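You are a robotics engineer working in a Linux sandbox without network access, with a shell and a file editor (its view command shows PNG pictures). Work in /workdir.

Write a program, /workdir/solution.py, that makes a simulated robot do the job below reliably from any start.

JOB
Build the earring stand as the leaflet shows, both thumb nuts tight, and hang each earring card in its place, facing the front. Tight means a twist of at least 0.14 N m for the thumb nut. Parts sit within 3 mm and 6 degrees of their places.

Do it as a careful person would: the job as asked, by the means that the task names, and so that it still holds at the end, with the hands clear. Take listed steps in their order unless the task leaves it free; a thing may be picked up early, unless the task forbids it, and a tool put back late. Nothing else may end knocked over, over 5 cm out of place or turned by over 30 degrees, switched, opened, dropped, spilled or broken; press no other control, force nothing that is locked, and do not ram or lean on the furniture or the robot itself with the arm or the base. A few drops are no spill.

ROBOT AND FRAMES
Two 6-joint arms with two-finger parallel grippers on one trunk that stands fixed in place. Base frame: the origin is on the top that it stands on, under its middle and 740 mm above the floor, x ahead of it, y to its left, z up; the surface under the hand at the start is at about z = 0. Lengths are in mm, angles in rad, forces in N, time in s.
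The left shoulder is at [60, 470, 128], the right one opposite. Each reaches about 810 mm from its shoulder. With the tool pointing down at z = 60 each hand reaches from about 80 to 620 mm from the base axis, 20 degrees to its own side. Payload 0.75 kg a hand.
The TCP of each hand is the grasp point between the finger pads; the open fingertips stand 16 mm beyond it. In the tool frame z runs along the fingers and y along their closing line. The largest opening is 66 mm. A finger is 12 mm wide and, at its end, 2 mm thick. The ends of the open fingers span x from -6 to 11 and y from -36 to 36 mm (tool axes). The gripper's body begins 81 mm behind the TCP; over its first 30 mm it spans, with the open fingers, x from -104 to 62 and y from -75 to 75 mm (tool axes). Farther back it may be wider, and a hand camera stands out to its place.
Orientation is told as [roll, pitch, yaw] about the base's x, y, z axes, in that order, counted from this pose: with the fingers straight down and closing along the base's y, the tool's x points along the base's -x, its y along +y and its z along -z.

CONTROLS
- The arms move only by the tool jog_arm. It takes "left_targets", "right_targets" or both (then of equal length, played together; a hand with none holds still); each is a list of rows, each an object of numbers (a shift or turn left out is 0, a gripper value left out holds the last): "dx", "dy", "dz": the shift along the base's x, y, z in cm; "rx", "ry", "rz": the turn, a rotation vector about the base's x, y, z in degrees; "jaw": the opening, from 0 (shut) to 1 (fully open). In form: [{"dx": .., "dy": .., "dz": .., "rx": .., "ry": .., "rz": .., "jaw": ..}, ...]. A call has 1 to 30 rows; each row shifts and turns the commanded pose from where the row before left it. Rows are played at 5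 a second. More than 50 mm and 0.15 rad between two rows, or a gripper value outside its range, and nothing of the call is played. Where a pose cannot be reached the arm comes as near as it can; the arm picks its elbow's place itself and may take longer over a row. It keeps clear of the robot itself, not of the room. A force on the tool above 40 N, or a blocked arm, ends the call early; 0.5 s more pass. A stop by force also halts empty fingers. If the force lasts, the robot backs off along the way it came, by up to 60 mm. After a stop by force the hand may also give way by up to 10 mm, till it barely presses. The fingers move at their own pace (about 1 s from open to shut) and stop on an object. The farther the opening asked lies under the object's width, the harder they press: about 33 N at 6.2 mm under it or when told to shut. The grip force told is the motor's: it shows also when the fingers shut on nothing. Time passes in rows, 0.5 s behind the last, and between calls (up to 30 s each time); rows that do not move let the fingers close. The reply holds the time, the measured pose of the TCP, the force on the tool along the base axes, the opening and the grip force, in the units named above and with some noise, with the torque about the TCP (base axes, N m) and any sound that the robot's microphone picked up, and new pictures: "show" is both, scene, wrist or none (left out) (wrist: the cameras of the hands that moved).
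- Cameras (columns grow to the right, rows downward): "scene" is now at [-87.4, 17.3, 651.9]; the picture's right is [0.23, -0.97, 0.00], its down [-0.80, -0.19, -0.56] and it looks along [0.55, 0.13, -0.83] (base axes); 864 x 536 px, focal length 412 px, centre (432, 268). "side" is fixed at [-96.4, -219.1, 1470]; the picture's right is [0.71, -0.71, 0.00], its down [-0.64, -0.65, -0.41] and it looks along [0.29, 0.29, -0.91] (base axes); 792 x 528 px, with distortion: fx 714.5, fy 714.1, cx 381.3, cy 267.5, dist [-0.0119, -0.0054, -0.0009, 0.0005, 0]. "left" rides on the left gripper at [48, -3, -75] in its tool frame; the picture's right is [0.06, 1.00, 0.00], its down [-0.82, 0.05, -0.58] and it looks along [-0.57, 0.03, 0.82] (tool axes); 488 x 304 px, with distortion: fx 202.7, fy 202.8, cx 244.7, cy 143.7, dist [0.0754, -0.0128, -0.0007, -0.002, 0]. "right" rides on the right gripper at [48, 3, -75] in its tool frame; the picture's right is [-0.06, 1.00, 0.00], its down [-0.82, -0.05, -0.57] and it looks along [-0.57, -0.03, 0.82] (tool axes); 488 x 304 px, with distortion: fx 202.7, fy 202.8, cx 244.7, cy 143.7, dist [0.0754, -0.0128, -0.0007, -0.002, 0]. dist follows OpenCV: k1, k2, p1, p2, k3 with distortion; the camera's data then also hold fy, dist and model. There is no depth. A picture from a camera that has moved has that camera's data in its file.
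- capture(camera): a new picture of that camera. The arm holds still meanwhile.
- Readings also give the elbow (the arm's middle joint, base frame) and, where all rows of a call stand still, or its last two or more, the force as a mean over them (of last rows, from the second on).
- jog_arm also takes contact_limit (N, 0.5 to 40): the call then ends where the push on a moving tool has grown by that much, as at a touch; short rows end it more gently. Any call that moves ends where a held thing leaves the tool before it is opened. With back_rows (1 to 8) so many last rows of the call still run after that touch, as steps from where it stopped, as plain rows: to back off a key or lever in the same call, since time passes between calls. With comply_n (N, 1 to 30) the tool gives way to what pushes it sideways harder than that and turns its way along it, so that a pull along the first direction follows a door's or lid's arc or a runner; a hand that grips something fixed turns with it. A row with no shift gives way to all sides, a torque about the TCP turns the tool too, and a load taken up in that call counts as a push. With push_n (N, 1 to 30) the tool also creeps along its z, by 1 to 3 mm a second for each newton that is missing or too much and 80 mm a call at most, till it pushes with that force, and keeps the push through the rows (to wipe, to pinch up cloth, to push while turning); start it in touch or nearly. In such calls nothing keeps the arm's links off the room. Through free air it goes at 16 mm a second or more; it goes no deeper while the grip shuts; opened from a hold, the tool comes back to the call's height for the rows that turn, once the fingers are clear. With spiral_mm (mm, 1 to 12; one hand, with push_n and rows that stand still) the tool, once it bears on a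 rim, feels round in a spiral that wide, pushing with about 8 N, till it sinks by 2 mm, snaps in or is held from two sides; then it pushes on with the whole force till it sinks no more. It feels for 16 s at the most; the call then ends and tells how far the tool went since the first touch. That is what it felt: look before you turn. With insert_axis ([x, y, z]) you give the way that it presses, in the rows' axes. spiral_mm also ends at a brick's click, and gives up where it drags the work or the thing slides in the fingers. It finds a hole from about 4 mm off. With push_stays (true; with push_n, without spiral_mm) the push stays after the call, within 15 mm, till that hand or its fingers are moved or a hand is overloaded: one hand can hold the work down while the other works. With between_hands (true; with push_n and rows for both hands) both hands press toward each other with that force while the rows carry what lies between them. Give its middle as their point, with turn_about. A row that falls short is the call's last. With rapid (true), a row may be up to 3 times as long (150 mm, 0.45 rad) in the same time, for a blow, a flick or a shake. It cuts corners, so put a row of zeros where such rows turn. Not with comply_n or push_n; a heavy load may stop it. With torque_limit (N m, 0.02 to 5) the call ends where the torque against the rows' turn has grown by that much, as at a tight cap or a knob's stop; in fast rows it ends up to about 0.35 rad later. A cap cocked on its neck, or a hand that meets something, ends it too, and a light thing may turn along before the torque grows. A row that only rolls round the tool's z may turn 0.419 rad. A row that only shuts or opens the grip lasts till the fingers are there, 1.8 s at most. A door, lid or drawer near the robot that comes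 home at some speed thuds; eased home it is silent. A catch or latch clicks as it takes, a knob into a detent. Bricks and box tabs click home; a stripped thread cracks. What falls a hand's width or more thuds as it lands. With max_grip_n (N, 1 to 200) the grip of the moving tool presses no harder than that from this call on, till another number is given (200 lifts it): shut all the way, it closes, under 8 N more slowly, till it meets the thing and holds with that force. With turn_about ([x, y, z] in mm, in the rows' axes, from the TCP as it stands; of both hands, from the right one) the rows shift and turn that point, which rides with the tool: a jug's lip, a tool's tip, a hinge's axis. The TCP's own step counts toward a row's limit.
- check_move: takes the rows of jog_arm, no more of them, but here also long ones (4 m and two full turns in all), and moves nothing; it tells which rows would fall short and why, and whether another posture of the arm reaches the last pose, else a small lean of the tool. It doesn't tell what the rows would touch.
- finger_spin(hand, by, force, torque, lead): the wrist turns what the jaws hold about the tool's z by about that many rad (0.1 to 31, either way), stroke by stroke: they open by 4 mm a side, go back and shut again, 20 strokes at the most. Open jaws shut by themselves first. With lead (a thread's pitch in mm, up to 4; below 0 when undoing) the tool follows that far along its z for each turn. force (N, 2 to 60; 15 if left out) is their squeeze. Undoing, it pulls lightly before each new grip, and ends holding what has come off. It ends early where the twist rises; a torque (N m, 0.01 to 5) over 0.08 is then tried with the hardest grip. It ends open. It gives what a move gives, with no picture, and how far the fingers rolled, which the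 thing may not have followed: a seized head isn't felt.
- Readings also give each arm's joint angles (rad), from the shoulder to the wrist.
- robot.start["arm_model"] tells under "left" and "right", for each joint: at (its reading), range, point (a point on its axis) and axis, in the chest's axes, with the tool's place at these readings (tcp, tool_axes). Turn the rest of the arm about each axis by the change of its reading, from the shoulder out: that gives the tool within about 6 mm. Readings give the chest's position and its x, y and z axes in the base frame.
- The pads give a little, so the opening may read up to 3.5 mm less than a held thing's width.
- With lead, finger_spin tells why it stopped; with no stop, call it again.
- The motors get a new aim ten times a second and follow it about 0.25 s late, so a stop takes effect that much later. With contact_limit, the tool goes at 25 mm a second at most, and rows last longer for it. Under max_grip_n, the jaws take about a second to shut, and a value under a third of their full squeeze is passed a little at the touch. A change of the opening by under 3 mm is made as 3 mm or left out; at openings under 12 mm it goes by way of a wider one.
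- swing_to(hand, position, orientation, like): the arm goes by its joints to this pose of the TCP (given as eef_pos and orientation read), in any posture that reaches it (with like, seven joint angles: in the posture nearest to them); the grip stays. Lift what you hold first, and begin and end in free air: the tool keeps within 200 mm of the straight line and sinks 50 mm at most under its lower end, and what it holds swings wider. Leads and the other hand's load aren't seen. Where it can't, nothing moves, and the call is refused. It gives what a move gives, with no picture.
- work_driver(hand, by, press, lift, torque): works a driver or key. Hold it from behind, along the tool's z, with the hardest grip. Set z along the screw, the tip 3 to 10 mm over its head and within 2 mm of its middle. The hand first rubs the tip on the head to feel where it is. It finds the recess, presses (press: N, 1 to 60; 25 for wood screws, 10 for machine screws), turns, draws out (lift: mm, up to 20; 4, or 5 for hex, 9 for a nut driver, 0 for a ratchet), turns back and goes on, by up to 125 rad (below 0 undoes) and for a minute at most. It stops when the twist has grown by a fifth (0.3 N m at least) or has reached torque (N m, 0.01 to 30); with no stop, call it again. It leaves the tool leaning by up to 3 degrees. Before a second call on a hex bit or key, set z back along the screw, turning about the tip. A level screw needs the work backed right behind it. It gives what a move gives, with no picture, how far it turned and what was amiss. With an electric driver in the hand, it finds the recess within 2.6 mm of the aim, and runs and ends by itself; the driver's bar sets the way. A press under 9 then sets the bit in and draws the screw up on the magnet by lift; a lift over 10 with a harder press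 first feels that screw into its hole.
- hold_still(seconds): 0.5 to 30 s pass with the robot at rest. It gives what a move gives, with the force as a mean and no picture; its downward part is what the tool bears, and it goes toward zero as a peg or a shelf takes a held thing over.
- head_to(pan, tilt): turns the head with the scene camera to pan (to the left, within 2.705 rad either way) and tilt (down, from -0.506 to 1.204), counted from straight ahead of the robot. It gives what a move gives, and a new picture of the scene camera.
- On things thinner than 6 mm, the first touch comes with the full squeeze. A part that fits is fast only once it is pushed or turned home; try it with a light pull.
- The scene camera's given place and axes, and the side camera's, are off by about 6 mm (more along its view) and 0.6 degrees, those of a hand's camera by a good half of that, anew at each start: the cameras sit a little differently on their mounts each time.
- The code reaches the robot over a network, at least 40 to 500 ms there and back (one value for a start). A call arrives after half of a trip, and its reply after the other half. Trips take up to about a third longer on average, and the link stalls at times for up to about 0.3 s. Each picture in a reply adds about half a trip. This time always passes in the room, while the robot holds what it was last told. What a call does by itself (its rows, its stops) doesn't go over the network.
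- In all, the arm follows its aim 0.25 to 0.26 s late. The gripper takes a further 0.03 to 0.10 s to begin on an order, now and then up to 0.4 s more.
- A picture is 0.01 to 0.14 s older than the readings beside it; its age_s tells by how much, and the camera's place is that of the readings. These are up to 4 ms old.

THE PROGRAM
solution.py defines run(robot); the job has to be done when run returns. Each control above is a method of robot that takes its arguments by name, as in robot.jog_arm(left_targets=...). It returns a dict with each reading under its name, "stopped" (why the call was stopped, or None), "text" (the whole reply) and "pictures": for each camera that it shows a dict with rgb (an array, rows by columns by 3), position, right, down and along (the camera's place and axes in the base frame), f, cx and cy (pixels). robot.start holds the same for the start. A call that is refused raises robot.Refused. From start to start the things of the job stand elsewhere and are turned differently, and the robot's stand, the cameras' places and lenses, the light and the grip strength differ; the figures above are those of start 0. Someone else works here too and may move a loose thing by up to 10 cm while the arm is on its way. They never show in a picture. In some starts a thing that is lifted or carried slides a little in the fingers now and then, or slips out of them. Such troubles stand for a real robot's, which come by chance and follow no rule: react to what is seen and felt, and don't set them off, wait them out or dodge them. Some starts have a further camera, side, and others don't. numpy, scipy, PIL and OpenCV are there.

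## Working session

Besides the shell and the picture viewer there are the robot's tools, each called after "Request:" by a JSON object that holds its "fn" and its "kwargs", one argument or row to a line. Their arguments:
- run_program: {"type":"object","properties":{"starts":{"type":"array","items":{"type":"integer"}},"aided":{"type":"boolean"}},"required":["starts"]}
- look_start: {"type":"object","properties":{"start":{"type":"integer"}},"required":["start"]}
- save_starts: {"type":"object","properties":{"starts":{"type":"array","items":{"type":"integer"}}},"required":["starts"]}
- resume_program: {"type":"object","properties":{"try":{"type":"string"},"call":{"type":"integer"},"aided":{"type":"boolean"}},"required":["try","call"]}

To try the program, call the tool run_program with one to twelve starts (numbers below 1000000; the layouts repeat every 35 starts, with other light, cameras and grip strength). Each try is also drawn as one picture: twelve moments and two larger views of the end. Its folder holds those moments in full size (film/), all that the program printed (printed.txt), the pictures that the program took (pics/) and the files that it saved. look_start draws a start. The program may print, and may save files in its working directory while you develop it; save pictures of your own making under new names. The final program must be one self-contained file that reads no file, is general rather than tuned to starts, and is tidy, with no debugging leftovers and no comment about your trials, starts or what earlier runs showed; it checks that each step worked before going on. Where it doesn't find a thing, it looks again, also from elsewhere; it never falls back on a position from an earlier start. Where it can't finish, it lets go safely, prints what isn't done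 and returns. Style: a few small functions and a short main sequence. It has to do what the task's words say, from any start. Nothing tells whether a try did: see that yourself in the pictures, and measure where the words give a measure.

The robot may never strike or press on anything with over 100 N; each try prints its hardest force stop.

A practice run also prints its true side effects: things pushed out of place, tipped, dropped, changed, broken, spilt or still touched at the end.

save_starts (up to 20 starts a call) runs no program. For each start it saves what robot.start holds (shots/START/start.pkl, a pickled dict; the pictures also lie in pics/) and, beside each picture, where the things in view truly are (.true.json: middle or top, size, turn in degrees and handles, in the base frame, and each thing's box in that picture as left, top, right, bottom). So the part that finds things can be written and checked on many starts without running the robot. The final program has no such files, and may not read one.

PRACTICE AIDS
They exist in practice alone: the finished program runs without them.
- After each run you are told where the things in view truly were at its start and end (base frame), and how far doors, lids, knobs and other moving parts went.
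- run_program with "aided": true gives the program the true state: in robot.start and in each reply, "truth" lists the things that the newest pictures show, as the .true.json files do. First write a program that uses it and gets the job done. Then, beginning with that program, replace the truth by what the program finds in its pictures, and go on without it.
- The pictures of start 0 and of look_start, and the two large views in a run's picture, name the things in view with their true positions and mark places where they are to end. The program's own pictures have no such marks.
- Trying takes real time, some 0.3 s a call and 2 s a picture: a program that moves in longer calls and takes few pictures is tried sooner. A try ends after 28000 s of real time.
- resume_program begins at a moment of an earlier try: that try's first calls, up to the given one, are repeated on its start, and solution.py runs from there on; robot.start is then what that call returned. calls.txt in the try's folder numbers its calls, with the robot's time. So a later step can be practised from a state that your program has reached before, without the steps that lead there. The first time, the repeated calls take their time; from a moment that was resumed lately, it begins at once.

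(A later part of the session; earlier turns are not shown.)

```bash
cd /workdir; cat src/g_survey.py src/h_sides.py src/i_nuts.py src/k_tray.py src/l_cards.py
```

```text
# ---------------------------------------------------------------- finding things

TRAY_ROWS = [("black", "cream", "teal"), ("cream", "pink", "black"), ("black", "teal", "pink")]
ASIDE, PARKED = (200, 640, 270), (330, -450, 240)  # where the left and the right hand are out of the way


def tray_slot(column, row):
    return pose((56 * (column - 1), 56 * (row - 1), 6), (-4, 0, 0)) @ pose((0, 3.15, 48.4))


def list_parts(cell):
    cell.add("base", BASE, "stand")
    cell.add("rack", RACK, "rack")
    cell.add("tray", TRAY, "tray")
    for x in (0, -40):
        cell.add("side", SIDE, "rack", pose((x, -2, 16)))
    for x in (114, 88, 62):
        cell.add("rail", RAIL, "rack", pose((x, -8, 22), (0, 0, 90)))
    cell.add("sign", SIGN, "rack", pose((36, -8, 22), (0, 0, 90)))
    for row, colours in enumerate(TRAY_ROWS):
        for column, colour in enumerate(colours):
            cell.add(colour, CARDS[colour], "tray", tray_slot(column, row))


def clear_view(arm, position):
    """Takes a hand up and out of the head camera's way."""
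    arm.follow(arm.paced([arm.q - (0, 0.15, 0, 0, -0.15, 0), arm.posture(pose(position) @ DOWN)], 38), jaw=66)


def head_view(cell, pan):
    reply = cell.robot.head_to(pan=pan, tilt=0.98)
    cell.arm.read(reply)
    return View(reply["pictures"]["scene"])


def shape_of(cell, frame):
    return sum((part.shape.at(part.at) for part in cell.parts if part.frame == frame), Shape())


def seen_from(cell, view, but=None):
    return [(part.shape, inv(view.pose) @ cell.where(part)) for part in cell.parts
            if part.frame != but and part.frame in ("table", *cell.world.origins)]


def looking_at(point, distance, azimuth, elevation, aside=15):
    """The tool's pose from which the hand camera sees a point, so many degrees aside from the fingers' direction."""
    ray = pose(rpy=(0, elevation, azimuth))[:3, 0]
    tool = pose(rpy=(0, elevation + aside - 90, azimuth)) @ DOWN
    return pose(point - ray * distance - tool[:3, :3] @ CAMERA[:3, 3]) @ tool


def spot(cell, frame, centre):
    """Finds the stand, the rack or the tray with the head camera, turning the head and seeking wider if need be."""
    for pan, reach in ((0.35, 190), (0.1, 260), (0.6, 260)):
        view = head_view(cell, pan)
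        m = find(view, shape_of(cell, frame), pose(centre), reach, range(0, 360, 20), seen_from(cell, view, frame))
        if m is not None:
            return cell.world.put(frame, m, 8, 1.5)
    raise Trouble(f"the {frame} is not to be seen")


def overlook(cell):
    """Looks over the stand from three sides, which also shows the errors of the arm's readings."""
    empty = not cell.held()
    for azimuth, jaw in ((0, 66), (50, 35), (-70, 66)):
        view = looking_at(cell.world.where("stand")[:3, 3], 250, azimuth, 72)
        cell.travel(*cell.cleared([view], 66), jaw=jaw if empty else None)
        cell.look(*["tool"] * empty, *World.FLAT)


def look_round(cell):
    """Takes the hand out of the way and looks whether the stand, the rack or the tray has been moved."""
    cell.travel(pose(ASIDE) @ DOWN)
    view = head_view(cell, 0.35)
    for frame in World.FLAT:
        known = cell.world.where(frame)
        m = find(view, shape_of(cell, frame), known, 130, range(-40, 41, 20), seen_from(cell, view, frame))
        if m is not None and norm(to_vec(inv(known) @ m) / (22, 22, 99, 1, 1, 0.1)) > 1:
            cell.world.put(frame, m, 8, 1.5)
            cell.travel(*cell.cleared([looking_at(m[:3, 3], 250, np.degrees(cell.arm.bearing(m[:3, 3])), 65)]))
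            cell.look(frame)
    overlook(cell)


def survey(cell):
    list_parts(cell)
    clear_view(cell.right, PARKED)
    clear_view(cell.arm, ASIDE)
    for frame, centre in (("stand", (320, 200, 0)), ("rack", (350, 470, 0)), ("tray", (400, 0, 0))):
        spot(cell, frame, centre)
    view = head_view(cell, 0.35)
    others = seen_from(cell, view)
    maps = edge_maps(view, others)
    for m in candidates(view, maps, NUT_FAR, pose((270, 60, 0)), 180, [0])[:2]:
        cell.add("nut", NUT, "table", m)
    m = candidates(view, maps, LEAFLET, pose((500, 200, 0), (0, 0, -90)), 130, [0])[0]
    fit = Fit(view, LEAFLET, inv(view.pose) @ m, spread((10, 15, 2), (5, 0.3, 3)), others)
    cell.add("leaflet", LEAFLET, "table", view.pose @ fit.pose)
    cell.world.put("vise", VISE, 0, 0)
    cell.add("vise", WRIST, "vise")
    note_vise(cell)
    overlook(cell)
# ---------------------------------------------------------------- the steps

SIDE_GRIP = hand_at((0, -37, 42), 90, -4)


def take_side(cell, side):
    cell.travel(raised(cell.where(side) @ SIDE_GRIP, 32), jaw=32)
    cell.track(side.frame)
    if not cell.locate(side, spread(1, 1), 0.35):
        raise Trouble("a side is not where it was")
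    cell.settle(cell.where(side) @ SIDE_GRIP, 2.5)
    cell.seize(side, 5.2)
    cell.go(raised(cell.world.where(), 25))


def seat_side(cell, side, x):
    def at(dx, dy, height, turn=0):
        target = pose((x + dx, STUD_Y + dy, TOP + height), (0, 0, turn)) @ pose((0, -STUD_Y, 0))
        return cell.carrying(side, cell.world.where("stand") @ target)

    def height():
        return place(cell.within(side, "stand"), (0, STUD_Y, 0))[2] - TOP

    cell.travel(at(-np.sign(x) * 18, -12, 28))
    for _ in range(8):
        cell.track("stand")
        cell.locate_held(side)
        cell.settle(at(0, 0, 22), 1.2)
        cell.go(at(0, 0, 12), speed=5, pressing=True)
        if height() < 15:
            cell.go(at(0, 0, 5), speed=5, pressing=True)
            if height() > 7:
                cell.go(*[at(0, 0, 5, turn) for turn in (1.5, -1.5, 0)], speed=2, pressing=True)
        if height() < 7:
            cell.go(at(0, 0, -2), speed=5, pressing=True)
            if height() < 2.5:
                break
        cell.go(at(0, 0, 26), at(-np.sign(x) * 18, -12, 28))
    else:
        raise Trouble("a side does not go onto its stud")
    cell.go(at(0, 0, 0), pressing=True)
    cell.release(side, 24, "stand", pose((x, 0, TOP)))
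    cell.go(raised(cell.world.where(), 30))




TIGHT, WRIST_FRICTION = 0.14, 0.045  # N m


def spot_nut(cell, nut, reach):
    """Finds a loose nut in the last picture, within reach of where it should lie."""
    expected, ground = nut.at, cell.relief([nut]).under(nut.at[:3, 3]).clip(0, 18)
    maps = edge_maps(cell.picture(), cell.bodies([part for part in cell.parts if part is not nut]))
    for nut.at in candidates(cell.view, maps, NUT, pose((*expected[:2, 3], ground)), reach, [0])[:2]:
        if cell.locate(nut, spread((1.5, 1.5, 0.5), 0.1), 0.28):
            return
    nut.at = expected
    raise Trouble("a nut is not where it was")


def take_nut(cell, nut):
    def grip():
        grips = [pose(nut.at[:3, 3], (0, 0, yaw)) @ hand_at((-2.5, 0, 5), 0, pitch)
                 for yaw in range(0, 360, 20) for pitch in (0, 8)]
        return cell.easiest(grips, 40, [0, 4] * 18, [nut])

    nut.shape, nut.frame, nut.at = NUT, "table", upright(cell.where(nut))
    cell.travel(raised(grip(), 40), jaw=40)
    cell.look("tool", "stand", "tray")
    spot_nut(cell, nut, 30)
    target = inv(nut.at) @ grip()
    cell.travel(raised(nut.at @ target, 15))
    cell.look("tool")
    spot_nut(cell, nut, 8)
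    cell.settle(nut.at @ target, 1.2)
    nut.at[:3, :3] = pose(rpy=(0, 0, np.degrees(turn_about_z(cell.world.where() @ DOWN))))[:3, :3]
    cell.seize(nut, 20.5)
    cell.go(raised(cell.world.where(), 25))


def stroke_ends(cell, x):
    """The hand's turns, in the stand's frame, between which it can turn a nut without touching the side."""
    middle = cell.leaning(cell.world.where("stand") @ hand_at((x, STUD_Y, 29), -90))[1][5]
    return np.degrees(np.clip(middle + np.radians([40, -40]), -3, 3) - middle) - 90


def start_nut(cell, nut, x):
    """Sets the held nut on its stud, pecking round where it stays on top, and gives it a first turn."""
    (first, last), held = stroke_ends(cell, x), nut.at

    def at(height, dx=0, dy=0, turn=first):
        return cell.carrying(nut, cell.world.where("stand") @ pose((x, STUD_Y, height), (0, 0, turn)) @ pose((dx, dy, 0)))

    for ring in (1.3, 1.8, 1.3):
        cell.travel(at(46, 12))
        cell.track("stand")
        nut.at = held
        cell.locate(nut, spread((1.5, 0.5, 1), 1))
        for aside in [(0, 0), *circle(0, 0, ring, 5)]:
            cell.settle(at(38, *aside), 1.2)
            cell.go(at(27, *aside), speed=4, pressing=True)
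            if cell.within(nut, "stand")[2, 3] < 31.3:
                cell.go(at(27, *aside, last), pressing=True)
                cell.release(nut, 32, "stand", pose((x, STUD_Y, 28)))
                return
            cell.go(at(38, *aside))
    raise Trouble("a nut does not go onto its stud")


def centre_on_nut(cell, nut, x, turn, offset):
    """Brings the open fingers round a nut on its stud, the middle of the pads by offset beside its axis."""
    def at():
        return cell.world.where("stand") @ pose((x, STUD_Y, TOP + FOOT), (0, 0, turn)) @ hand_at((-offset, 0, 4))

    cell.arm.grip(32)
    cell.go(at())
    cell.track("stand")
    cell.locate(nut, spread((0.3, 0.3, 2), 0.1))
    cell.settle(at(), 1.3)
    cell.arm.send(cell.arm.relax())
    return cell.arm.goal[5]


def run_nut_down(cell, nut, x):
    """Turns a nut stroke by stroke until it resists; tells the twists that the wrist has read on the way."""
    arm, (first, last), free = cell.arm, stroke_ends(cell, x), []
    while len(free) * (first - last) < 11 * 360:
        start = centre_on_nut(cell, nut, x, first, 2.5)
        for _ in range(8):
            arm.send([opening(32), *arm.roll(start, 22), {}, opening(0)])
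            if not arm.send(arm.roll(start + np.radians(last - first), 12), torque_limit=0.1):
                return free
            free.append(arm.twist())
            if arm.width < 12:
                cell.hand_over(nut, "table")
                raise Trouble("a nut is not on its stud")
            if arm.width < 19.7:
                break
    raise Trouble("a nut does not take to its thread")


def wrench_nut(cell, nut, x):
    """Turns a seated nut on by small steps, until the pads slip over its facets; tells the highest twist read."""
    arm, start, twists = cell.arm, centre_on_nut(cell, nut, x, np.mean(stroke_ends(cell, x)) + 20, 0), [0, 0]
    arm.grip(0)
    for angle in start - np.radians(np.arange(4, 41, 3)):
        arm.send(arm.roll(angle, 2))
        twists.append(arm.twist() * (arm.width > 19.7))
        if np.mean(twists[-2:]) > 0.32:
            break
    arm.grip(32)
    return np.convolve(twists, (0.5, 0.5)).max()


def tighten_nut(cell, nut, x):
    """Tells whether two strokes have reached the twist that is asked for, over and above the wrist's friction."""
    free, twists = [WRIST_FRICTION], [0, 0]
    while sorted(twists)[-2] < TIGHT and len(twists) < 12:
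        if twists[-1] < TIGHT / 2:
            free += run_nut_down(cell, nut, x)
        twists.append(wrench_nut(cell, nut, x) - np.median(free))
    nut.at = pose((x, STUD_Y, TOP + FOOT))
    cell.go(raised(cell.world.where(), 20))
    return sorted(twists)[-2] >= TIGHT
MAST = np.r_[np.insert(circle(0, 0, 60), 2, 20, 1), np.insert(circle(0, 0, 30), 2, 300, 1)]
CARD_REACH = 570


def tray_room(cell, places, hand):
    """For each place: the free room round the tray, and round a square of half-width hand above it."""
    points = np.concatenate([MAST, *[place(cell.where(p), p.shape.points[::9]) for p in cell.parts if p.frame != "tray"]])
    gaps = abs((points[:, :2] - places[:, None]) @ cell.world.where("tray")[:2, :2]).max(-1)
    return (gaps - np.interp(points[:, 2], (60, 115), (80, hand))).min(-1)


def tray_shift(cell):
    """The straight pull, about along the tray, after which the cards are best in reach with room for the hand."""
    tray, pulls = cell.world.where("tray"), []
    corners = np.array(rectangle(-56, 56, -56, 56)) @ tray[:2, :2].T - cell.arm.shoulder[:2]
    for angle in range(-21, 22, 3):
        places = place(tray @ pose(rpy=(0, 0, angle)), [(0, -k, 0) for k in range(0, 330, 10)])[:, :2]
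        room = np.minimum(tray_room(cell, places, 95), places[:, 1] + 70)
        tolls = np.cumsum(1 + 10 * (np.maximum(25 - room, 0) / 19) ** 3)
        beyond = np.maximum(norm(places[:, None] + corners, axis=-1).max(-1) - CARD_REACH, 0)
        marks = tolls + beyond + 1.5 * np.maximum(15 - tray_room(cell, places, 130), 0) + abs(angle) / 3
        pulls.append((marks.min(), places[marks.argmin()]))
    return place(inv(tray), (*min(pulls, key=lambda pull: pull[0])[1], 0))


def slide_tray(cell, start, end, jaw, shift, turn=0):
    """Lowers the fingers to the start and takes the tray along to the end, both in the tray's frame."""
    cell.travel(raised(cell.world.where("tray") @ start, 50), jaw=jaw)
    cell.track("tray")
    tray = cell.world.where("tray")
    cell.settle(raised(tray @ start, 42), 2)
    cell.go(tray @ start)
    cell.go(tray @ end, speed=28, pressing=True)
    cell.world.put("tray", tray @ pose(shift, (0, 0, turn)), 6, 5)
    backed = pose(-13 * tray[:3, :3] @ unit(shift)) @ cell.world.where()
    cell.go(backed, raised(backed, 45))
    middle = cell.world.where("tray")[:3, 3]
    azimuth = np.degrees(np.arctan2(*(middle - cell.arm.shoulder)[1::-1]))
    views = [looking_at(middle, 230, azimuth + aside, 65) for aside in (0, 30, -30)]
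    cell.travel(cell.easiest(views, 66), jaw=66)
    cell.track("tray")


def fetch_tray(cell):
    """Draws the tray into reach, with a fingertip behind the foot of a card in its near row; notes where it has stood."""
    relief = cell.relief([part for part in cell.parts if part.frame == "tray"])
    for _ in range(4):
        tray, shift = cell.world.where("tray"), tray_shift(cell)
        if norm(shift) < 25:
            return
        places = [tray @ pose(share * shift) for share in np.linspace(0, 1, 6)]
        grips = [(hand_at((0, -54, 23), yaw, pitch), abs(pitch) / 4) for yaw in (0, 180) for pitch in (0, -8, 8, -16, 16)]
        grip = min(grips, key=lambda g: g[1] + max(cell.awkwardness(m @ g[0], 28, relief) for m in places))[0]
        cell.tray_trail.append(tray)
        turn = np.degrees(np.arctan2(shift[0], -shift[1])) * (1 - np.exp(-norm(shift) / 120))
        slide_tray(cell, grip, pose(shift, (0, 0, turn)) @ pose((0, -19, 0)) @ grip, 28, shift, turn)
    raise Trouble("the tray does not come nearer")


def return_tray(cell):
    """Pushes the tray back by its near edge the way it came; the hand leans away from the mast at first."""
    for _ in range(12):
        if not cell.tray_trail:
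            return
        shift = (inv(cell.world.where("tray")) @ cell.tray_trail[-1])[:3, 3]
        if shift[1] < 25:
            cell.tray_trail.pop()
            continue
        slant = np.clip(shift[0] / shift[1], -0.45, 0.45)
        shift[0] = slant * shift[1]
        slide_tray(cell, hand_at((-80 * slant, -100, 10), 90, 12), hand_at(shift + (-80 * slant, -86, 10), 90, -8),
                   66, shift)
    raise Trouble("the tray does not go back")


CARD_ROWS = [("pink", "black", "pink"), ("teal", "cream", "teal"), ("black", "cream", "black")]  # from the lowest rail up


def card_seat(column, row):
    y, z = NOTCHES[row]
    return pose((52 * (column - 1), y, TOP + z + 6))


def card_grip(cell, card):
    """The easiest way to hold a card by its hook, both where it is and at its place."""
    relief, ways = cell.relief([part for part in cell.parts if part.name in CARDS]), []
    for yaw in (0, 180):
        for pitch in (0, -4, 4, -8, 8, -12, 12, -16, 16):
            grip = hand_at((0, 0, -4), yaw, pitch)
            mark = (cell.awkwardness(raised(cell.where(card) @ grip, 5), 26, relief)
                    + cell.awkwardness(cell.world.where("stand") @ card.seat @ grip, 14, relief))
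            ways.append((mark + abs(pitch) / 4, grip))
    return min(ways, key=lambda way: way[0])[1]


def take_card(cell, card, grip):
    """Takes an upright card by its hook and rocks it free, for it can bind in its slot."""
    cell.travel(raised(cell.where(card) @ grip, 22), jaw=15 if card.frame == "stand" else 26)
    cell.track(card.frame)
    doubt = moved(spread((3, 0.3, 0.4), (4, 0.3, 0.3)), pose((0, -3, 0 if card.frame == "stand" else -44)))
    if not cell.locate(card, doubt, 0.4, [card.at @ pose((x, 0, 0)) for x in (8, -8, 16, -16)]):
        raise Trouble(f"the {card.name} card is not where it was")
    target = upright(cell.where(card)) @ grip
    cell.settle(raised(target, 10), 1.5)
    cell.settle(target, 1.2)
    cell.seize(card, 7.1, 0.75)
    card.at = inv(grip)
    tips = cell.world.where() @ inv(TIP)
    cell.go(*[raised(tips @ pose(rpy=(0, 0, 3 * (-1) ** k)) @ TIP, 2 * k) for k in range(1, 9)], speed=2, pressing=True)
    cell.go(raised(tips @ TIP, 22), speed=6)


def hang_card(cell, card):
    """Brings the card's back up to the rail, then lowers its hook over it; under the sign, the hand leans forward."""
    lean = 8 if card.seat[1, 3] > 40 else 0

    def at(height, back):
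        return cell.carrying(card, cell.world.where("stand") @ card.seat @ pose((0, back - lean / 5, height), (lean, 0, 0)))

    cell.travel(at(22, -15))
    for _ in range(4):
        cell.track("stand")
        cell.locate(card, spread((1.5, 0.4, 1.2), (0.7, 2, 0.7)), 0.3)
        cell.settle(at(15, -3), 1.2)
        cell.go(at(13, 0.5), at(1, 0.5), speed=4, pressing=True)
        if cell.within(card, "stand")[2, 3] < card.seat[2, 3] + 6:
            break
        cell.go(at(15, 0), at(22, -15))
    else:
        raise Trouble(f"the {card.name} card does not go onto its rail")
    cell.release(card, 13, "stand", card.seat)
    cell.go(cell.world.where() @ pose((0, 0, -24)), speed=8)


def set_card_back(cell, card, depth):
    """Pushes a card's hook back against the rail with shut fingers; else its weight tips the rail forward."""
    def at(back, up=0):
        return cell.world.where("stand") @ card.seat @ pose((0, back - 7, up - 3)) @ hand

    ways = [pose(rpy=(8, 0, 0)) @ hand_at((0, 0, 0), yaw, pitch) for yaw in (0, 180) for pitch in (0, -8, 8)]
    relief = cell.relief([part for part in cell.parts if part.name in CARDS])
    hand = min(ways, key=lambda way: cell.awkwardness(cell.world.where("stand") @ card.seat @ pose((0, -10, 0)) @ way, 0, relief))
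    cell.travel(at(-7, 25), jaw=0)
    cell.track("stand")
    cell.settle(at(-6), 1.5)
    cell.go(at(depth), speed=3, pressing=True)
    cell.go(at(-7), at(-9, 25), speed=8)


def card_is_hung(cell, card, aside=2):
    """Whether the last picture shows the card in its place."""
    seen = cell.locate(card, spread((2.5, 0.7, 1), (4, 0.5, 0.5)), 0.35)
    return seen and (abs((inv(card.seat) @ card.at)[:3, 3]) < (aside, 4, 2.5)).all()


def stray_cards(cell, cards):
    """The cards of a row that are out of place, also at a second and closer look."""
    inspect(cell, place(cards[1].seat, (0, 0, -15)), (90,))
    amiss = []
    for card in [card for card in cards if not card_is_hung(cell, card)]:
        inspect(cell, place(card.seat, (0, 0, -15)), (90,), 145)
        if not card_is_hung(cell, card):
            amiss.append(card)
    return amiss
```

```bash
cd /workdir; cat src/m_search.py src/n_vise.py
```

```text
# ---------------------------------------------------------------- finding a part that has fallen

TINTS = np.array([[1, 1, 1], [-1, 1, 0], [0, -1, 1]]).T / (1.2, 0.07, 0.07)  # log colour to brightness and two tints
HALF_TURNS = [np.diag([*signs, 1.]) for signs in ((1, 1, 1), (1, -1, -1), (-1, 1, -1), (-1, -1, 1))]


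def directed_edges(level):
    """For eight directions, how sharply an image steps at each pixel; soft grain and shade count for little."""
    y, x = np.mgrid[-6:7, -6:7]
    maps = []
    for turn in np.arange(8) * np.pi / 8:
        across, along = x * np.cos(turn) + y * np.sin(turn), y * np.cos(turn) - x * np.sin(turn)
        kernels = [across * np.exp(-0.5 * (across / width) ** 2 - along ** 2 / 10) for width in (0.8, 1.7)]
        sharp, soft = (cv2.filter2D(level.astype(np.float32), -1, k / (k * across).sum()) for k in kernels)
        maps.append(np.sqrt(np.maximum((sharp * (sharp - soft)).mean(2), 0)))
    return np.array(maps)


class Sight:
    """A picture as evidence for a missing part: its colour, and edges that the known bodies do not explain."""

    def __init__(self, view, bodies, colour):
        self.view, self.bodies, self.to_view = view, bodies, inv(view.pose).astype(np.float32)
        face, body, planes, colours = view.draw(bodies)
        self.near = (planes[face] * view.rays(np.indices(view.size).T)).sum(-1).astype(np.float32)
        hidden = np.array([shape.faces[0][2] in (MASK, PAPER) for shape, _ in bodies] + [False])[body[face]]
        free = cv2.erode((view.valid & ~hidden).astype(np.uint8), np.ones((9, 9))) > 0
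        seen, expected = np.log(view.light), colours[face]
        found = directed_edges(seen)
        faint = 0.006 + 2 * np.median(found.max(0)[free])
        found = found ** 2 / (found ** 2 + faint ** 2) * (found / (found.max(0) + 1e-6)) ** 3
        drawn = directed_edges(np.random.default_rng(0).random((len(planes), 6))[face])
        drawn = (drawn > 0.03) & (drawn > 0.5 * drawn.max(0))
        new = [free & (cv2.dilate(edges.astype(np.uint8), np.ones((3, 3))) == 0) for edges in drawn]
        seen = seen - np.median((seen - expected)[free], 0)
        misfit = [norm((seen - c) @ TINTS, axis=-1) for c in (expected, np.log(np.array(colour) * 0.85 + 18))]
        tint = (np.minimum(cv2.erode(misfit[0], np.ones((3, 3))), 3.5) - np.minimum(misfit[1], 4)) / 3
        inside = (0.6 * np.clip(tint, -0.5, 1) - 0.3 * (found.max(0) - 0.15)) * free
        self.maps = {}
        for blur in (4, 2, 1):
            maps = [cv2.dilate(edges * ok, np.ones((blur // 2 * 2 + 1,) * 2)) for edges, ok in zip(found, new)]
            maps = [m - (cv2.blur(m, (25, 25)) + 0.08) * ok for m, ok in zip(maps, new)]
            self.maps[blur] = np.array([cv2.GaussianBlur(m, (0, 0), blur * 0.6) for m in [*maps, inside]], np.float32)

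    def evidence(self, points, directions, blur):
        """How well points (x, y, z along the last axis but one) go with edges in these directions, or with a face."""
        x, y, z = np.moveaxis(self.to_view[:3, :3] @ points + self.to_view[:3, 3:], -2, 0)
        dx, dy, dz = np.moveaxis(self.to_view[:3, :3] @ directions, -2, 0)
        near = 1 / np.maximum(z, NEAR)
        x, y = x * near, y * near
        kind = np.rint(np.arctan2(dx - x * dz, y * dz - dy) * np.float32(8 / np.pi)).astype(np.int32) & 7
        u, v = (np.clip(a * np.float32(f) + np.float32(c + 0.5), 0, n - 1).astype(np.int32)
                for a, f, c, n in zip((x, y), self.view.focal, self.view.centre, self.view.size))
        return self.maps[blur][np.where(directions.any(-2), kind, 8), v, u] * (self.near[v, u] < near * 1.02)


class Probes:
    """Points on a shape's sharp edges, with their directions and the faces beside them, and points within its faces."""

    def __init__(self, shape, count):
        e = np.array([edge for edge in shape.edges if edge[2] @ edge[3] < 0.87])
        lengths = np.cumsum(norm(e[:, 1] - e[:, 0], axis=1))
        at = np.interp((np.arange(count) + 0.5) / count * lengths[-1], np.r_[0, lengths], np.arange(len(e) + 1))
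        e = e[at.astype(int)]
        points = e[:, 0] + (at % 1)[:, None] * (e[:, 1] - e[:, 0])
        inner = points.mean(0) + (points[::3] - points.mean(0)) * np.resize([0.85, 0.6, 0.75, 0.4], (len(e[::3]), 1))
        self.points, self.directions, *self.normals = (
            np.r_[a, b].T.astype(np.float32) for a, b in
            ((points, inner), (unit(e[:, 1] - e[:, 0]), 0 * inner), (e[:, 2], 0 * inner + 1), (e[:, 3], 0 * inner - 1)))

    def facing(self, eyes):
        return np.any([eyes @ n > (n * self.points).sum(0) for n in self.normals], 0)

    def marks(self, poses, sights, blur):
        turns, shifts = poses[:, :3, :3], poses[:, :3, 3:]
        points, directions = turns @ self.points + shifts, turns @ self.directions
        return sum(sight.evidence(points, directions, blur)
                   * self.facing(((sight.view.pose[:3, 3:] - shifts) * turns).sum(1).astype(np.float32))
                   for sight in sights).mean(1)


def many(turns, shifts):
    poses = np.tile(np.eye(4, dtype=np.float32), (len(shifts), 1, 1))
    poses[:, :3, :3], poses[:, :3, 3] = turns.as_matrix(), shifts
    return poses


def random_turns(size, count, rng):
    """Ways in which a thing of this size may lie, lean or stand; lying is the most likely."""
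    faces = Rotation.from_euler("xy", [(0, 90), (90, 0), (0, 0), (0, -90), (-90, 0), (180, 0)], degrees=True)
    lying = faces[rng.choice(6, count, p=np.tile(size ** -0.7, 2) / 2 / (size ** -0.7).sum())]
    tilts = rng.normal(size=(count, 3)) * rng.choice([0.03, 0.15, 0.45], (count, 1))
    return Rotation.from_rotvec(tilts) * Rotation.from_euler("z", rng.uniform(0, 2 * np.pi, (count, 1))) * lying


def rough_poses(sights, probes, turns, centre, reach, step=4):
    """For each turn, the best place on a grid round the centre."""
    rim, span = int(norm(probes.points, axis=0).max() / step) + 2, 2 * reach // step
    size, corner = (2 * rim + 14, span + 2 * rim, span + 2 * rim), np.r_[centre[:2] - reach - rim * step, 0]
    grid = (np.indices(size).reshape(3, -1)[::-1] * step + corner[:, None]).astype(np.float32)
    kinds = np.array([pose(rpy=(0, up, turn))[:3, 0] for up, count in ((0, 8), (40, 4), (-40, 4), (90, 1))
                      for turn in np.arange(count) * 180 / count] + [np.zeros(3)], np.float32)
    volumes = np.array([(200 / len(sights) * sum(sight.evidence(grid, kind[:, None], 4) for sight in sights))
                        .astype(np.int16).reshape(size) for kind in kinds])
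    shifts = []
    for turn in turns.as_matrix():
        cells = np.rint(turn @ probes.points / step).astype(int)
        kind = np.where(probes.directions.any(0), abs(kinds @ turn @ probes.directions).argmax(0), -1)
        offset, total = np.array([rim, rim, -cells[2].min()]), np.zeros((14, span, span), np.int16)
        for k, x, y, z in np.c_[kind, cells.T + offset][probes.facing(turn[2] * 300)]:
            total += volumes[k, z:z + 14, y:y + span, x:x + span]
        shifts.append(corner + step * (np.unravel_index(total.argmax(), total.shape)[::-1] + offset))
    return many(turns, shifts)


def likely_poses(shape, sights, reliefs, centre, reach, count=4000):
    """The poses of a shape that go best with the sights and rest on something."""
    rng, middle, size = np.random.default_rng(len(sights)), pose(shape.middle), np.ptp(shape.points, axis=0)
    few, more = (Probes(shape.at(inv(middle)), number) for number in (60, 180))
    levers = np.hypot(np.roll(size, 1), np.roll(size, 2)) / 2

    def marks(poses, probes, blur):
        points = np.moveaxis(poses[:, :3, :3] @ few.points + poses[:, :3, 3:], 1, 2)
        amiss = np.maximum(reliefs[0].lift(points) - 14, 0) + np.maximum(-reliefs[1].lift(points, 4) - 3, 0)
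        return np.concatenate([probes.marks(some, sights, blur) for some in np.array_split(poses, len(poses) // 500 + 1)]) - amiss / 50

    poses = rough_poses(sights, few, random_turns(size, count, rng), centre, reach)
    poses = poses[np.argsort(-marks(poses, few, 4))]
    for keep, probes, blur, rounds in ((300, few, 4, 3), (100, few, 2, 6), (8, more, 2, 5), (12, more, 1, 14)):
        coarse = np.c_[poses[:, :3, 3] / 12, poses[:, :3, :2].reshape(-1, 6) * 2]
        poses = poses[np.sort(np.unique(np.rint(coarse), axis=0, return_index=True)[1])[:keep]]
        if keep == 8:
            poses = (poses[:, None] @ np.float32(HALF_TURNS)).reshape(-1, 4, 4)
        for _ in range(rounds):
            steps = rng.normal(size=(len(poses), 50, 6)) * rng.choice([0.3, 1, 2.5], (len(poses), 50, 1)) * blur
            steps = (steps * rng.choice([0, 1], steps.shape) * (np.arange(50) > 0)[:, None]).reshape(-1, 6)
            tries = np.repeat(poses, 50, 0) @ many(Rotation.from_rotvec(steps[:, 3:] / levers), steps[:, :3] * (size / 100 + 0.6))
            found = marks(tries, probes, blur).reshape(-1, 50)
            poses = tries[np.arange(len(poses)) * 50 + found.argmax(1)]
        poses = poses[np.argsort(-found.max(1))]
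    return list(poses[:10] @ inv(middle))



def sights_of(cell, part, point, distance, count):
    """Looks at a point from as many sides as the hand can get to."""
    relief, tools, sights = cell.relief(), [], []
    for azimuth in np.arange(count) * 360 / count + distance:
        ways = [looking_at(point, distance, azimuth + aside, up, 24) for up in (58, 68) for aside in (0, -20, 20)]
        marks = np.array([cell.awkwardness(way, 66, relief) for way in ways]) + (0, 1, 1, 2, 3, 3)
        tools += [ways[marks.argmin()]] * bool(marks.min() < 20)
    for tool in sorted(tools, key=lambda tool: cell.leaning(tool)[1][5]):
        cell.travel(tool, jaw=66)
        cell.look(*World.FLAT)
        others = cell.bodies([other for other in cell.parts if other is not part])
        sights.append(Sight(cell.picture(), others, part.shape.faces[0][2]))
    return sights


def refined(shape, m, sights):
    """Fits a shape to the sights one after the other; tells how well its edges and colours match, and its pose."""
    cov, scores, weights = spread(3, 4), [0], [10]
    for sight in sights:
        fit = Fit(sight.view, shape, inv(sight.view.pose) @ m, cov, sight.bodies)
        if fit.share > 0.35:
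            m, cov = sight.view.pose @ fit.pose, fit.cov + spread(1.2, 0.7)
        scores.append(fit.share + likeness(sight.view, shape, fit.pose, sight.bodies))
        weights.append(fit.count)
    return np.average(scores, weights=weights), m


def look_closely(cell, part, sights):
    """Finds a part's exact pose from near by, also if it lies the other way round; tells how well it fits."""
    near, middle = sights_of(cell, part, cell.middle(part), 150 + norm(np.ptp(part.shape.points, axis=0)) / 3, 5), pose(part.shape.middle)
    guesses = [cell.where(part) @ middle @ turn @ inv(middle) for turn in HALF_TURNS]
    if sights:
        guesses += likely_poses(part.shape, sights + near, supports(cell, part), cell.middle(part), 24, 12000)
    score, m = max((refined(part.shape, m, near) for m in guesses), key=lambda item: item[0])
    cell.world.put("stray", m, 2, 2)
    part.frame, part.at = "stray", np.eye(4)
    sights += near
    return score


def supports(cell, part):
    return [cell.relief([other for other in cell.parts if other.name not in ("base", "rack", "tray")]), cell.relief([part])]


def search(cell, part):
    """Finds a part that is not where it should be: round where it was lost, then round the other things."""
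    sights, home, best = [], cell.where(part), (0.75, None)
    for centre in (part.sought_at, part.sought_at, *[cell.world.where(frame)[:3, 3] for frame in World.FLAT]):
        part.frame, part.at = "table", home
        sights += sights_of(cell, part, np.r_[centre[:2], 20], 300 + len(sights), 6)
        guesses = [home, *likely_poses(part.shape, sights, supports(cell, part), centre, 180)]
        part.at = max((refined(part.shape, m, sights) for m in guesses), key=lambda item: item[0])[1]
        best = max(best, (look_closely(cell, part, sights), cell.where(part)), key=lambda item: item[0])
        if best[0] > 0.9:
            break
    if best[1] is None:
        raise Trouble(f"the {part.name} is not to be found")
    cell.world.put("stray", best[1], 2, 2)
    part.sought_at = None
# ---------------------------------------------------------------- standing a fallen part up again
# The left hand picks it up as it lies. The right hand, held level like a vise, takes it over and rolls it upright.

LEVEL = hand_at((0, 0, 0), 0, -90)
VISE = pose((220, 45, 245), (0, 0, 73)) @ LEVEL
WRIST = Shape((PALM + box(-30, 30, -40, 40, -81, -32, MASK) + box(-60, 60, -75, 75, -260, -90, MASK)).faces)
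HOLDS = {  # where a part can be picked up: a point, the axis along which the fingers shut, and the width there
    "rail": [((x, 0, 10), axis, width) for x in range(-75, 76, 15) for axis, width in ((2, 20), (1, 3))],
    "sign": [((x, 0, 23), axis, width) for x in range(-75, 76, 15) for axis, width in ((2, 46), (1, 3))],
    "side": [((0, 44, -7.5), 1, 40), ((0, 77, 132), 1, 21),
             *[((0, y, z), 0, 6) for y, z in ((55, 95), (20, 65), (-20, 35), (35, 15))]],
    **dict.fromkeys(CARDS, [((0, -1.5, -3), 0, 36), ((0, -3.15, -23.4), 2, 50), ((0, 0, -1), 1, 7.9),
                            ((0, -3.15, -44), 1, 1.6)])}
CLAMPS = {  # where the vise can take it
    "rail": [pose((-84, 0, 12)) @ LEVEL, HALF_TURN @ pose((-84, 0, 12)) @ LEVEL],
    "sign": [pose((-84, 0, 23)) @ LEVEL, HALF_TURN @ pose((-84, 0, 23)) @ LEVEL],
    "side": [pose((0, 72, 45), (0, 0, -90)) @ LEVEL],
    **dict.fromkeys(CARDS, [pose((0, -3.15, z), (0, 0, yaw)) @ pose((-8, 0, 0)) @ LEVEL
                            for z in (-42, -24) for yaw in (0, 180)])}


def holds(cell, part, steepest):
    """The tool's poses, in the part's frame, that hold it with the fingers about downward; and the widths."""
    for point, axis, width in HOLDS[part.name]:
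        closing = [pose(rpy=(0, 0, -90)), np.eye(4), pose(rpy=(90, 0, 0))][axis]
        for turn, yaw in product(range(0, 360, 15), (0, 180)):
            hold = pose(point) @ closing @ pose(rpy=(0, turn, 0)) @ hand_at((0, 0, 0), yaw)
            x, y, z = place(TIP @ inv(hold), part.shape.points).T
            in_the_way = (z < -70) & (abs(x) < 110) | (z < 0) & (abs(x) < 5 - 0.3 * z) & (abs(abs(y) - width / 2 - 16.5) < 15)
            if tilt(cell.where(part) @ hold @ DOWN) < steepest and not in_the_way.any():
                yield hold, width


def picking_mark(cell, part, hold, width, relief):
    tool, lever = cell.where(part) @ hold, place(TIP @ inv(hold), part.shape.points.mean(0))
    blocked = relief.lift(place(tool, hand_points(width + 12)))
    return cell.awkwardness(tool, width + 12, relief) + 5 * max(blocked + 1, 0) + tilt(tool @ DOWN) / 2 + norm(lever[:2]) / 5


def passing(part, hold, width):
    """How the vise best takes a part that is held so: a mark, the clamp and the vise's roll."""
    left, rolls, ways = KDTree(place(hold, hand_points(width + 12))), range(-170, 171, 5), []
    for k, clamp in enumerate(CLAMPS[part.name]):
        gap = left.query(place(clamp, hand_points(24)[::2]), distance_upper_bound=11)[0].min()
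        leans = [tilt(VISE @ pose(rpy=(0, 0, roll)) @ inv(clamp) @ hold @ DOWN) for roll in rolls]
        ways.append((5 * max(11 - gap, 0) + min(leans) / 2 + k / 10, clamp, rolls[np.argmin(leans)]))
    return min(ways, key=lambda way: way[0])


def pick_up(cell, part, hold, width):
    """Takes a stray part with the fingertips down on whatever it lies on; a card's edges are held gently."""
    def at(back):
        return cell.where(part) @ hold @ pose((0, 0, -back))

    cell.travel(at(35), jaw=width + 12)
    cell.track("stray")
    cell.settle(at(14), 1.2)
    cell.go(at(-4), speed=5, pressing=True)
    cell.seize(part, width - 0.7, 2, 8 if part.name in CARDS and width > 20 else 200)
    part.askew, hanging = True, norm(place(TIP @ part.at, part.shape.points)[:, ::2], axis=1).max()
    cell.go(raised(cell.world.where(), 15), speed=6)
    park_vise(cell)
    cell.go(raised(cell.world.where(), min(hanging, 260 - cell.world.where()[2, 3])), speed=10)


def note_vise(cell):
    vise, right = cell.named("vise")[0], cell.right
    vise.shape, vise.at = fingers(right.width, RUBBER) + WRIST, inv(VISE) @ right.chain(right.q)[0]
    return vise


def bring_vise(cell, roll):
    right = cell.right
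    right.grip(24)
    right.swing(VISE @ pose(rpy=(0, 0, np.copysign(90, roll))), np.array([1.2, 0, 2.2, 0, -0.6, np.copysign(1.6, roll)]))
    right.send(right.roll(np.radians(roll), 8))
    return note_vise(cell)


def park_vise(cell):
    right = cell.right
    if right.q[4] < 0:
        right.grip(40)
        right.follow(right.paced([right.posture(right.chain(right.q)[0] @ pose((0, 0, -45)), right.q)], 15))
        right.swing(pose(PARKED) @ DOWN, None)
        note_vise(cell)


def find_vise(cell, roll):
    """Sees where the right hand's fingers truly are when it is held out."""
    cell.travel(pose((300, 300, 300)) @ DOWN)
    bring_vise(cell, roll)
    cell.world.put("vise", VISE, 11, 3)
    for azimuths in ((-30, -45, -60), (-160, -145, -130), (-20, -35, -50)):
        views = [looking_at(cell.world.where("vise")[:3, 3], 180, azimuth, up, 20) for azimuth in azimuths for up in (35, 45)]
        cell.travel(cell.easiest(views, 66, [0, 2, 1, 3, 2, 4]), jaw=None if cell.held() else 66)
        cell.track("vise")
    cell.travel(pose((300, 300, 300)) @ DOWN)
    park_vise(cell)


def pass_to_vise(cell, part):
    """Puts the held part into the vise, which rolls it upright."""
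    cell.look()
    cell.locate_held(part, 0.4, 98)
    width, right = cell.arm.width, cell.right
    _, clamp, roll = passing(part, inv(part.at), width)

    def at(out, vise):
        return cell.carrying(part, cell.world.where("vise") @ vise @ pose((0, 0, out)) @ inv(clamp))

    cell.travel(at(70, pose(rpy=(0, 0, roll))))
    cell.look()
    cell.locate_held(part)
    vise = bring_vise(cell, roll)
    cell.settle(at(25, vise.at), 2)
    cell.settle(at(0, vise.at), 1.5)
    right.grip(0)
    if not 0.5 < right.width < 9:
        right.grip(24)
        cell.go(at(70, vise.at))
        raise Trouble(f"the right hand does not get hold of the {part.name}")
    cell.release(part, width + 12, "stray", np.eye(4))
    cell.world.put("stray", cell.world.where("vise") @ inv(clamp), 3, 4)
    cell.go(cell.world.where() @ pose((0, 0, -40)))
    cell.travel(pose((330, 300, 330)) @ DOWN, jaw=66)
    right.send(right.roll(0, 5))
    cell.world.put("stray", cell.where(note_vise(cell)) @ inv(clamp), 3, 4)
    if look_closely(cell, part, []) < 0.6:
        raise Trouble(f"the {part.name} is not in the right hand")


def lift_stray(cell, part):
    """Picks up a stray part by the hold that has most room, also for the vise."""
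    relief = cell.relief([part])
    ways = [(picking_mark(cell, part, hold, width, relief), hold, width) for hold, width in holds(cell, part, 50)]
    ways = [(mark + passing(part, *way)[0], *way) for mark, *way in sorted(ways, key=lambda way: way[0])[:25]]
    mark, hold, width = min(ways, key=lambda way: way[0], default=(1000, None, None))
    if mark > 90:
        raise Trouble(f"the {part.name} lies where it cannot be gripped")
    if cell.right.width > 10:
        find_vise(cell, passing(part, hold, width)[2])
    pick_up(cell, part, hold, width)


def set_down(cell, part, pitches=(0,)):
    """Puts the held part on a free spot of the table, as upright as these pitches of the hand allow."""
    relief, spots = cell.relief(), np.array(list(product(range(180, 400, 10), range(-20, 400, 10), [0])), float)
    spot = spots[sum(relief.under(spots, margin) > 0 for margin in range(10, 140, 10)).argmin()]
    hand = min((hand_at((0, 0, 0), 0, pitch) for pitch in pitches), key=lambda hand: tilt(hand @ part.at))
    hand = raised(hand, -place(hand @ part.at, part.shape.points)[:, 2].min())
    target = cell.easiest([pose(spot, (0, 0, yaw)) @ hand for yaw in range(0, 360, 20)], 40)
    cell.travel(raised(target, 15))
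    cell.settle(raised(target, 8), 1.5)
    cell.go(raised(target, -1.5), speed=4, pressing=True)
    cell.release(part, cell.arm.width + 16, "table", target @ part.at)
    cell.go(raised(cell.world.where(), 30))


def lift_nut(cell, nut):
    """Picks up a tilted nut with the hand leaning so that it can be put down more upright."""
    relief, ways = cell.relief([nut]), []
    for yaw, pitch in product(range(0, 360, 10), range(-45, 46, 15)):
        hold = inv(cell.where(nut)) @ hand_at(place(cell.where(nut), (0, 0, 8.5)) + (0, 0, 1), yaw, pitch)
        if abs(hold[2, 1]) < 0.12:
            ways.append((picking_mark(cell, nut, hold, 22, relief) + 2 * tilt(hold @ DOWN), hold))
    pick_up(cell, nut, min(ways, key=lambda way: way[0])[1], 21.2)


def bring_upright(cell, part):
    """Sees to it that a part stands upright where it is thought to be, or is held from above."""
    if part.sought_at is not None:
        part.shape = WHOLE_NUT if part.name == "nut" else part.shape
        search(cell, part)
    for _ in range(8):
        if part.frame == "stray" and tilt(cell.where(part)) > 12:
            (lift_nut if part.name == "nut" else lift_stray)(cell, part)
        elif part.frame != "tool" or not part.askew:
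            return
        elif part.name == "nut":
            set_down(cell, part, range(-38, 39))
            look_closely(cell, part, [])
        else:
            pass_to_vise(cell, part)
    raise Trouble(f"the {part.name} does not come upright")
```

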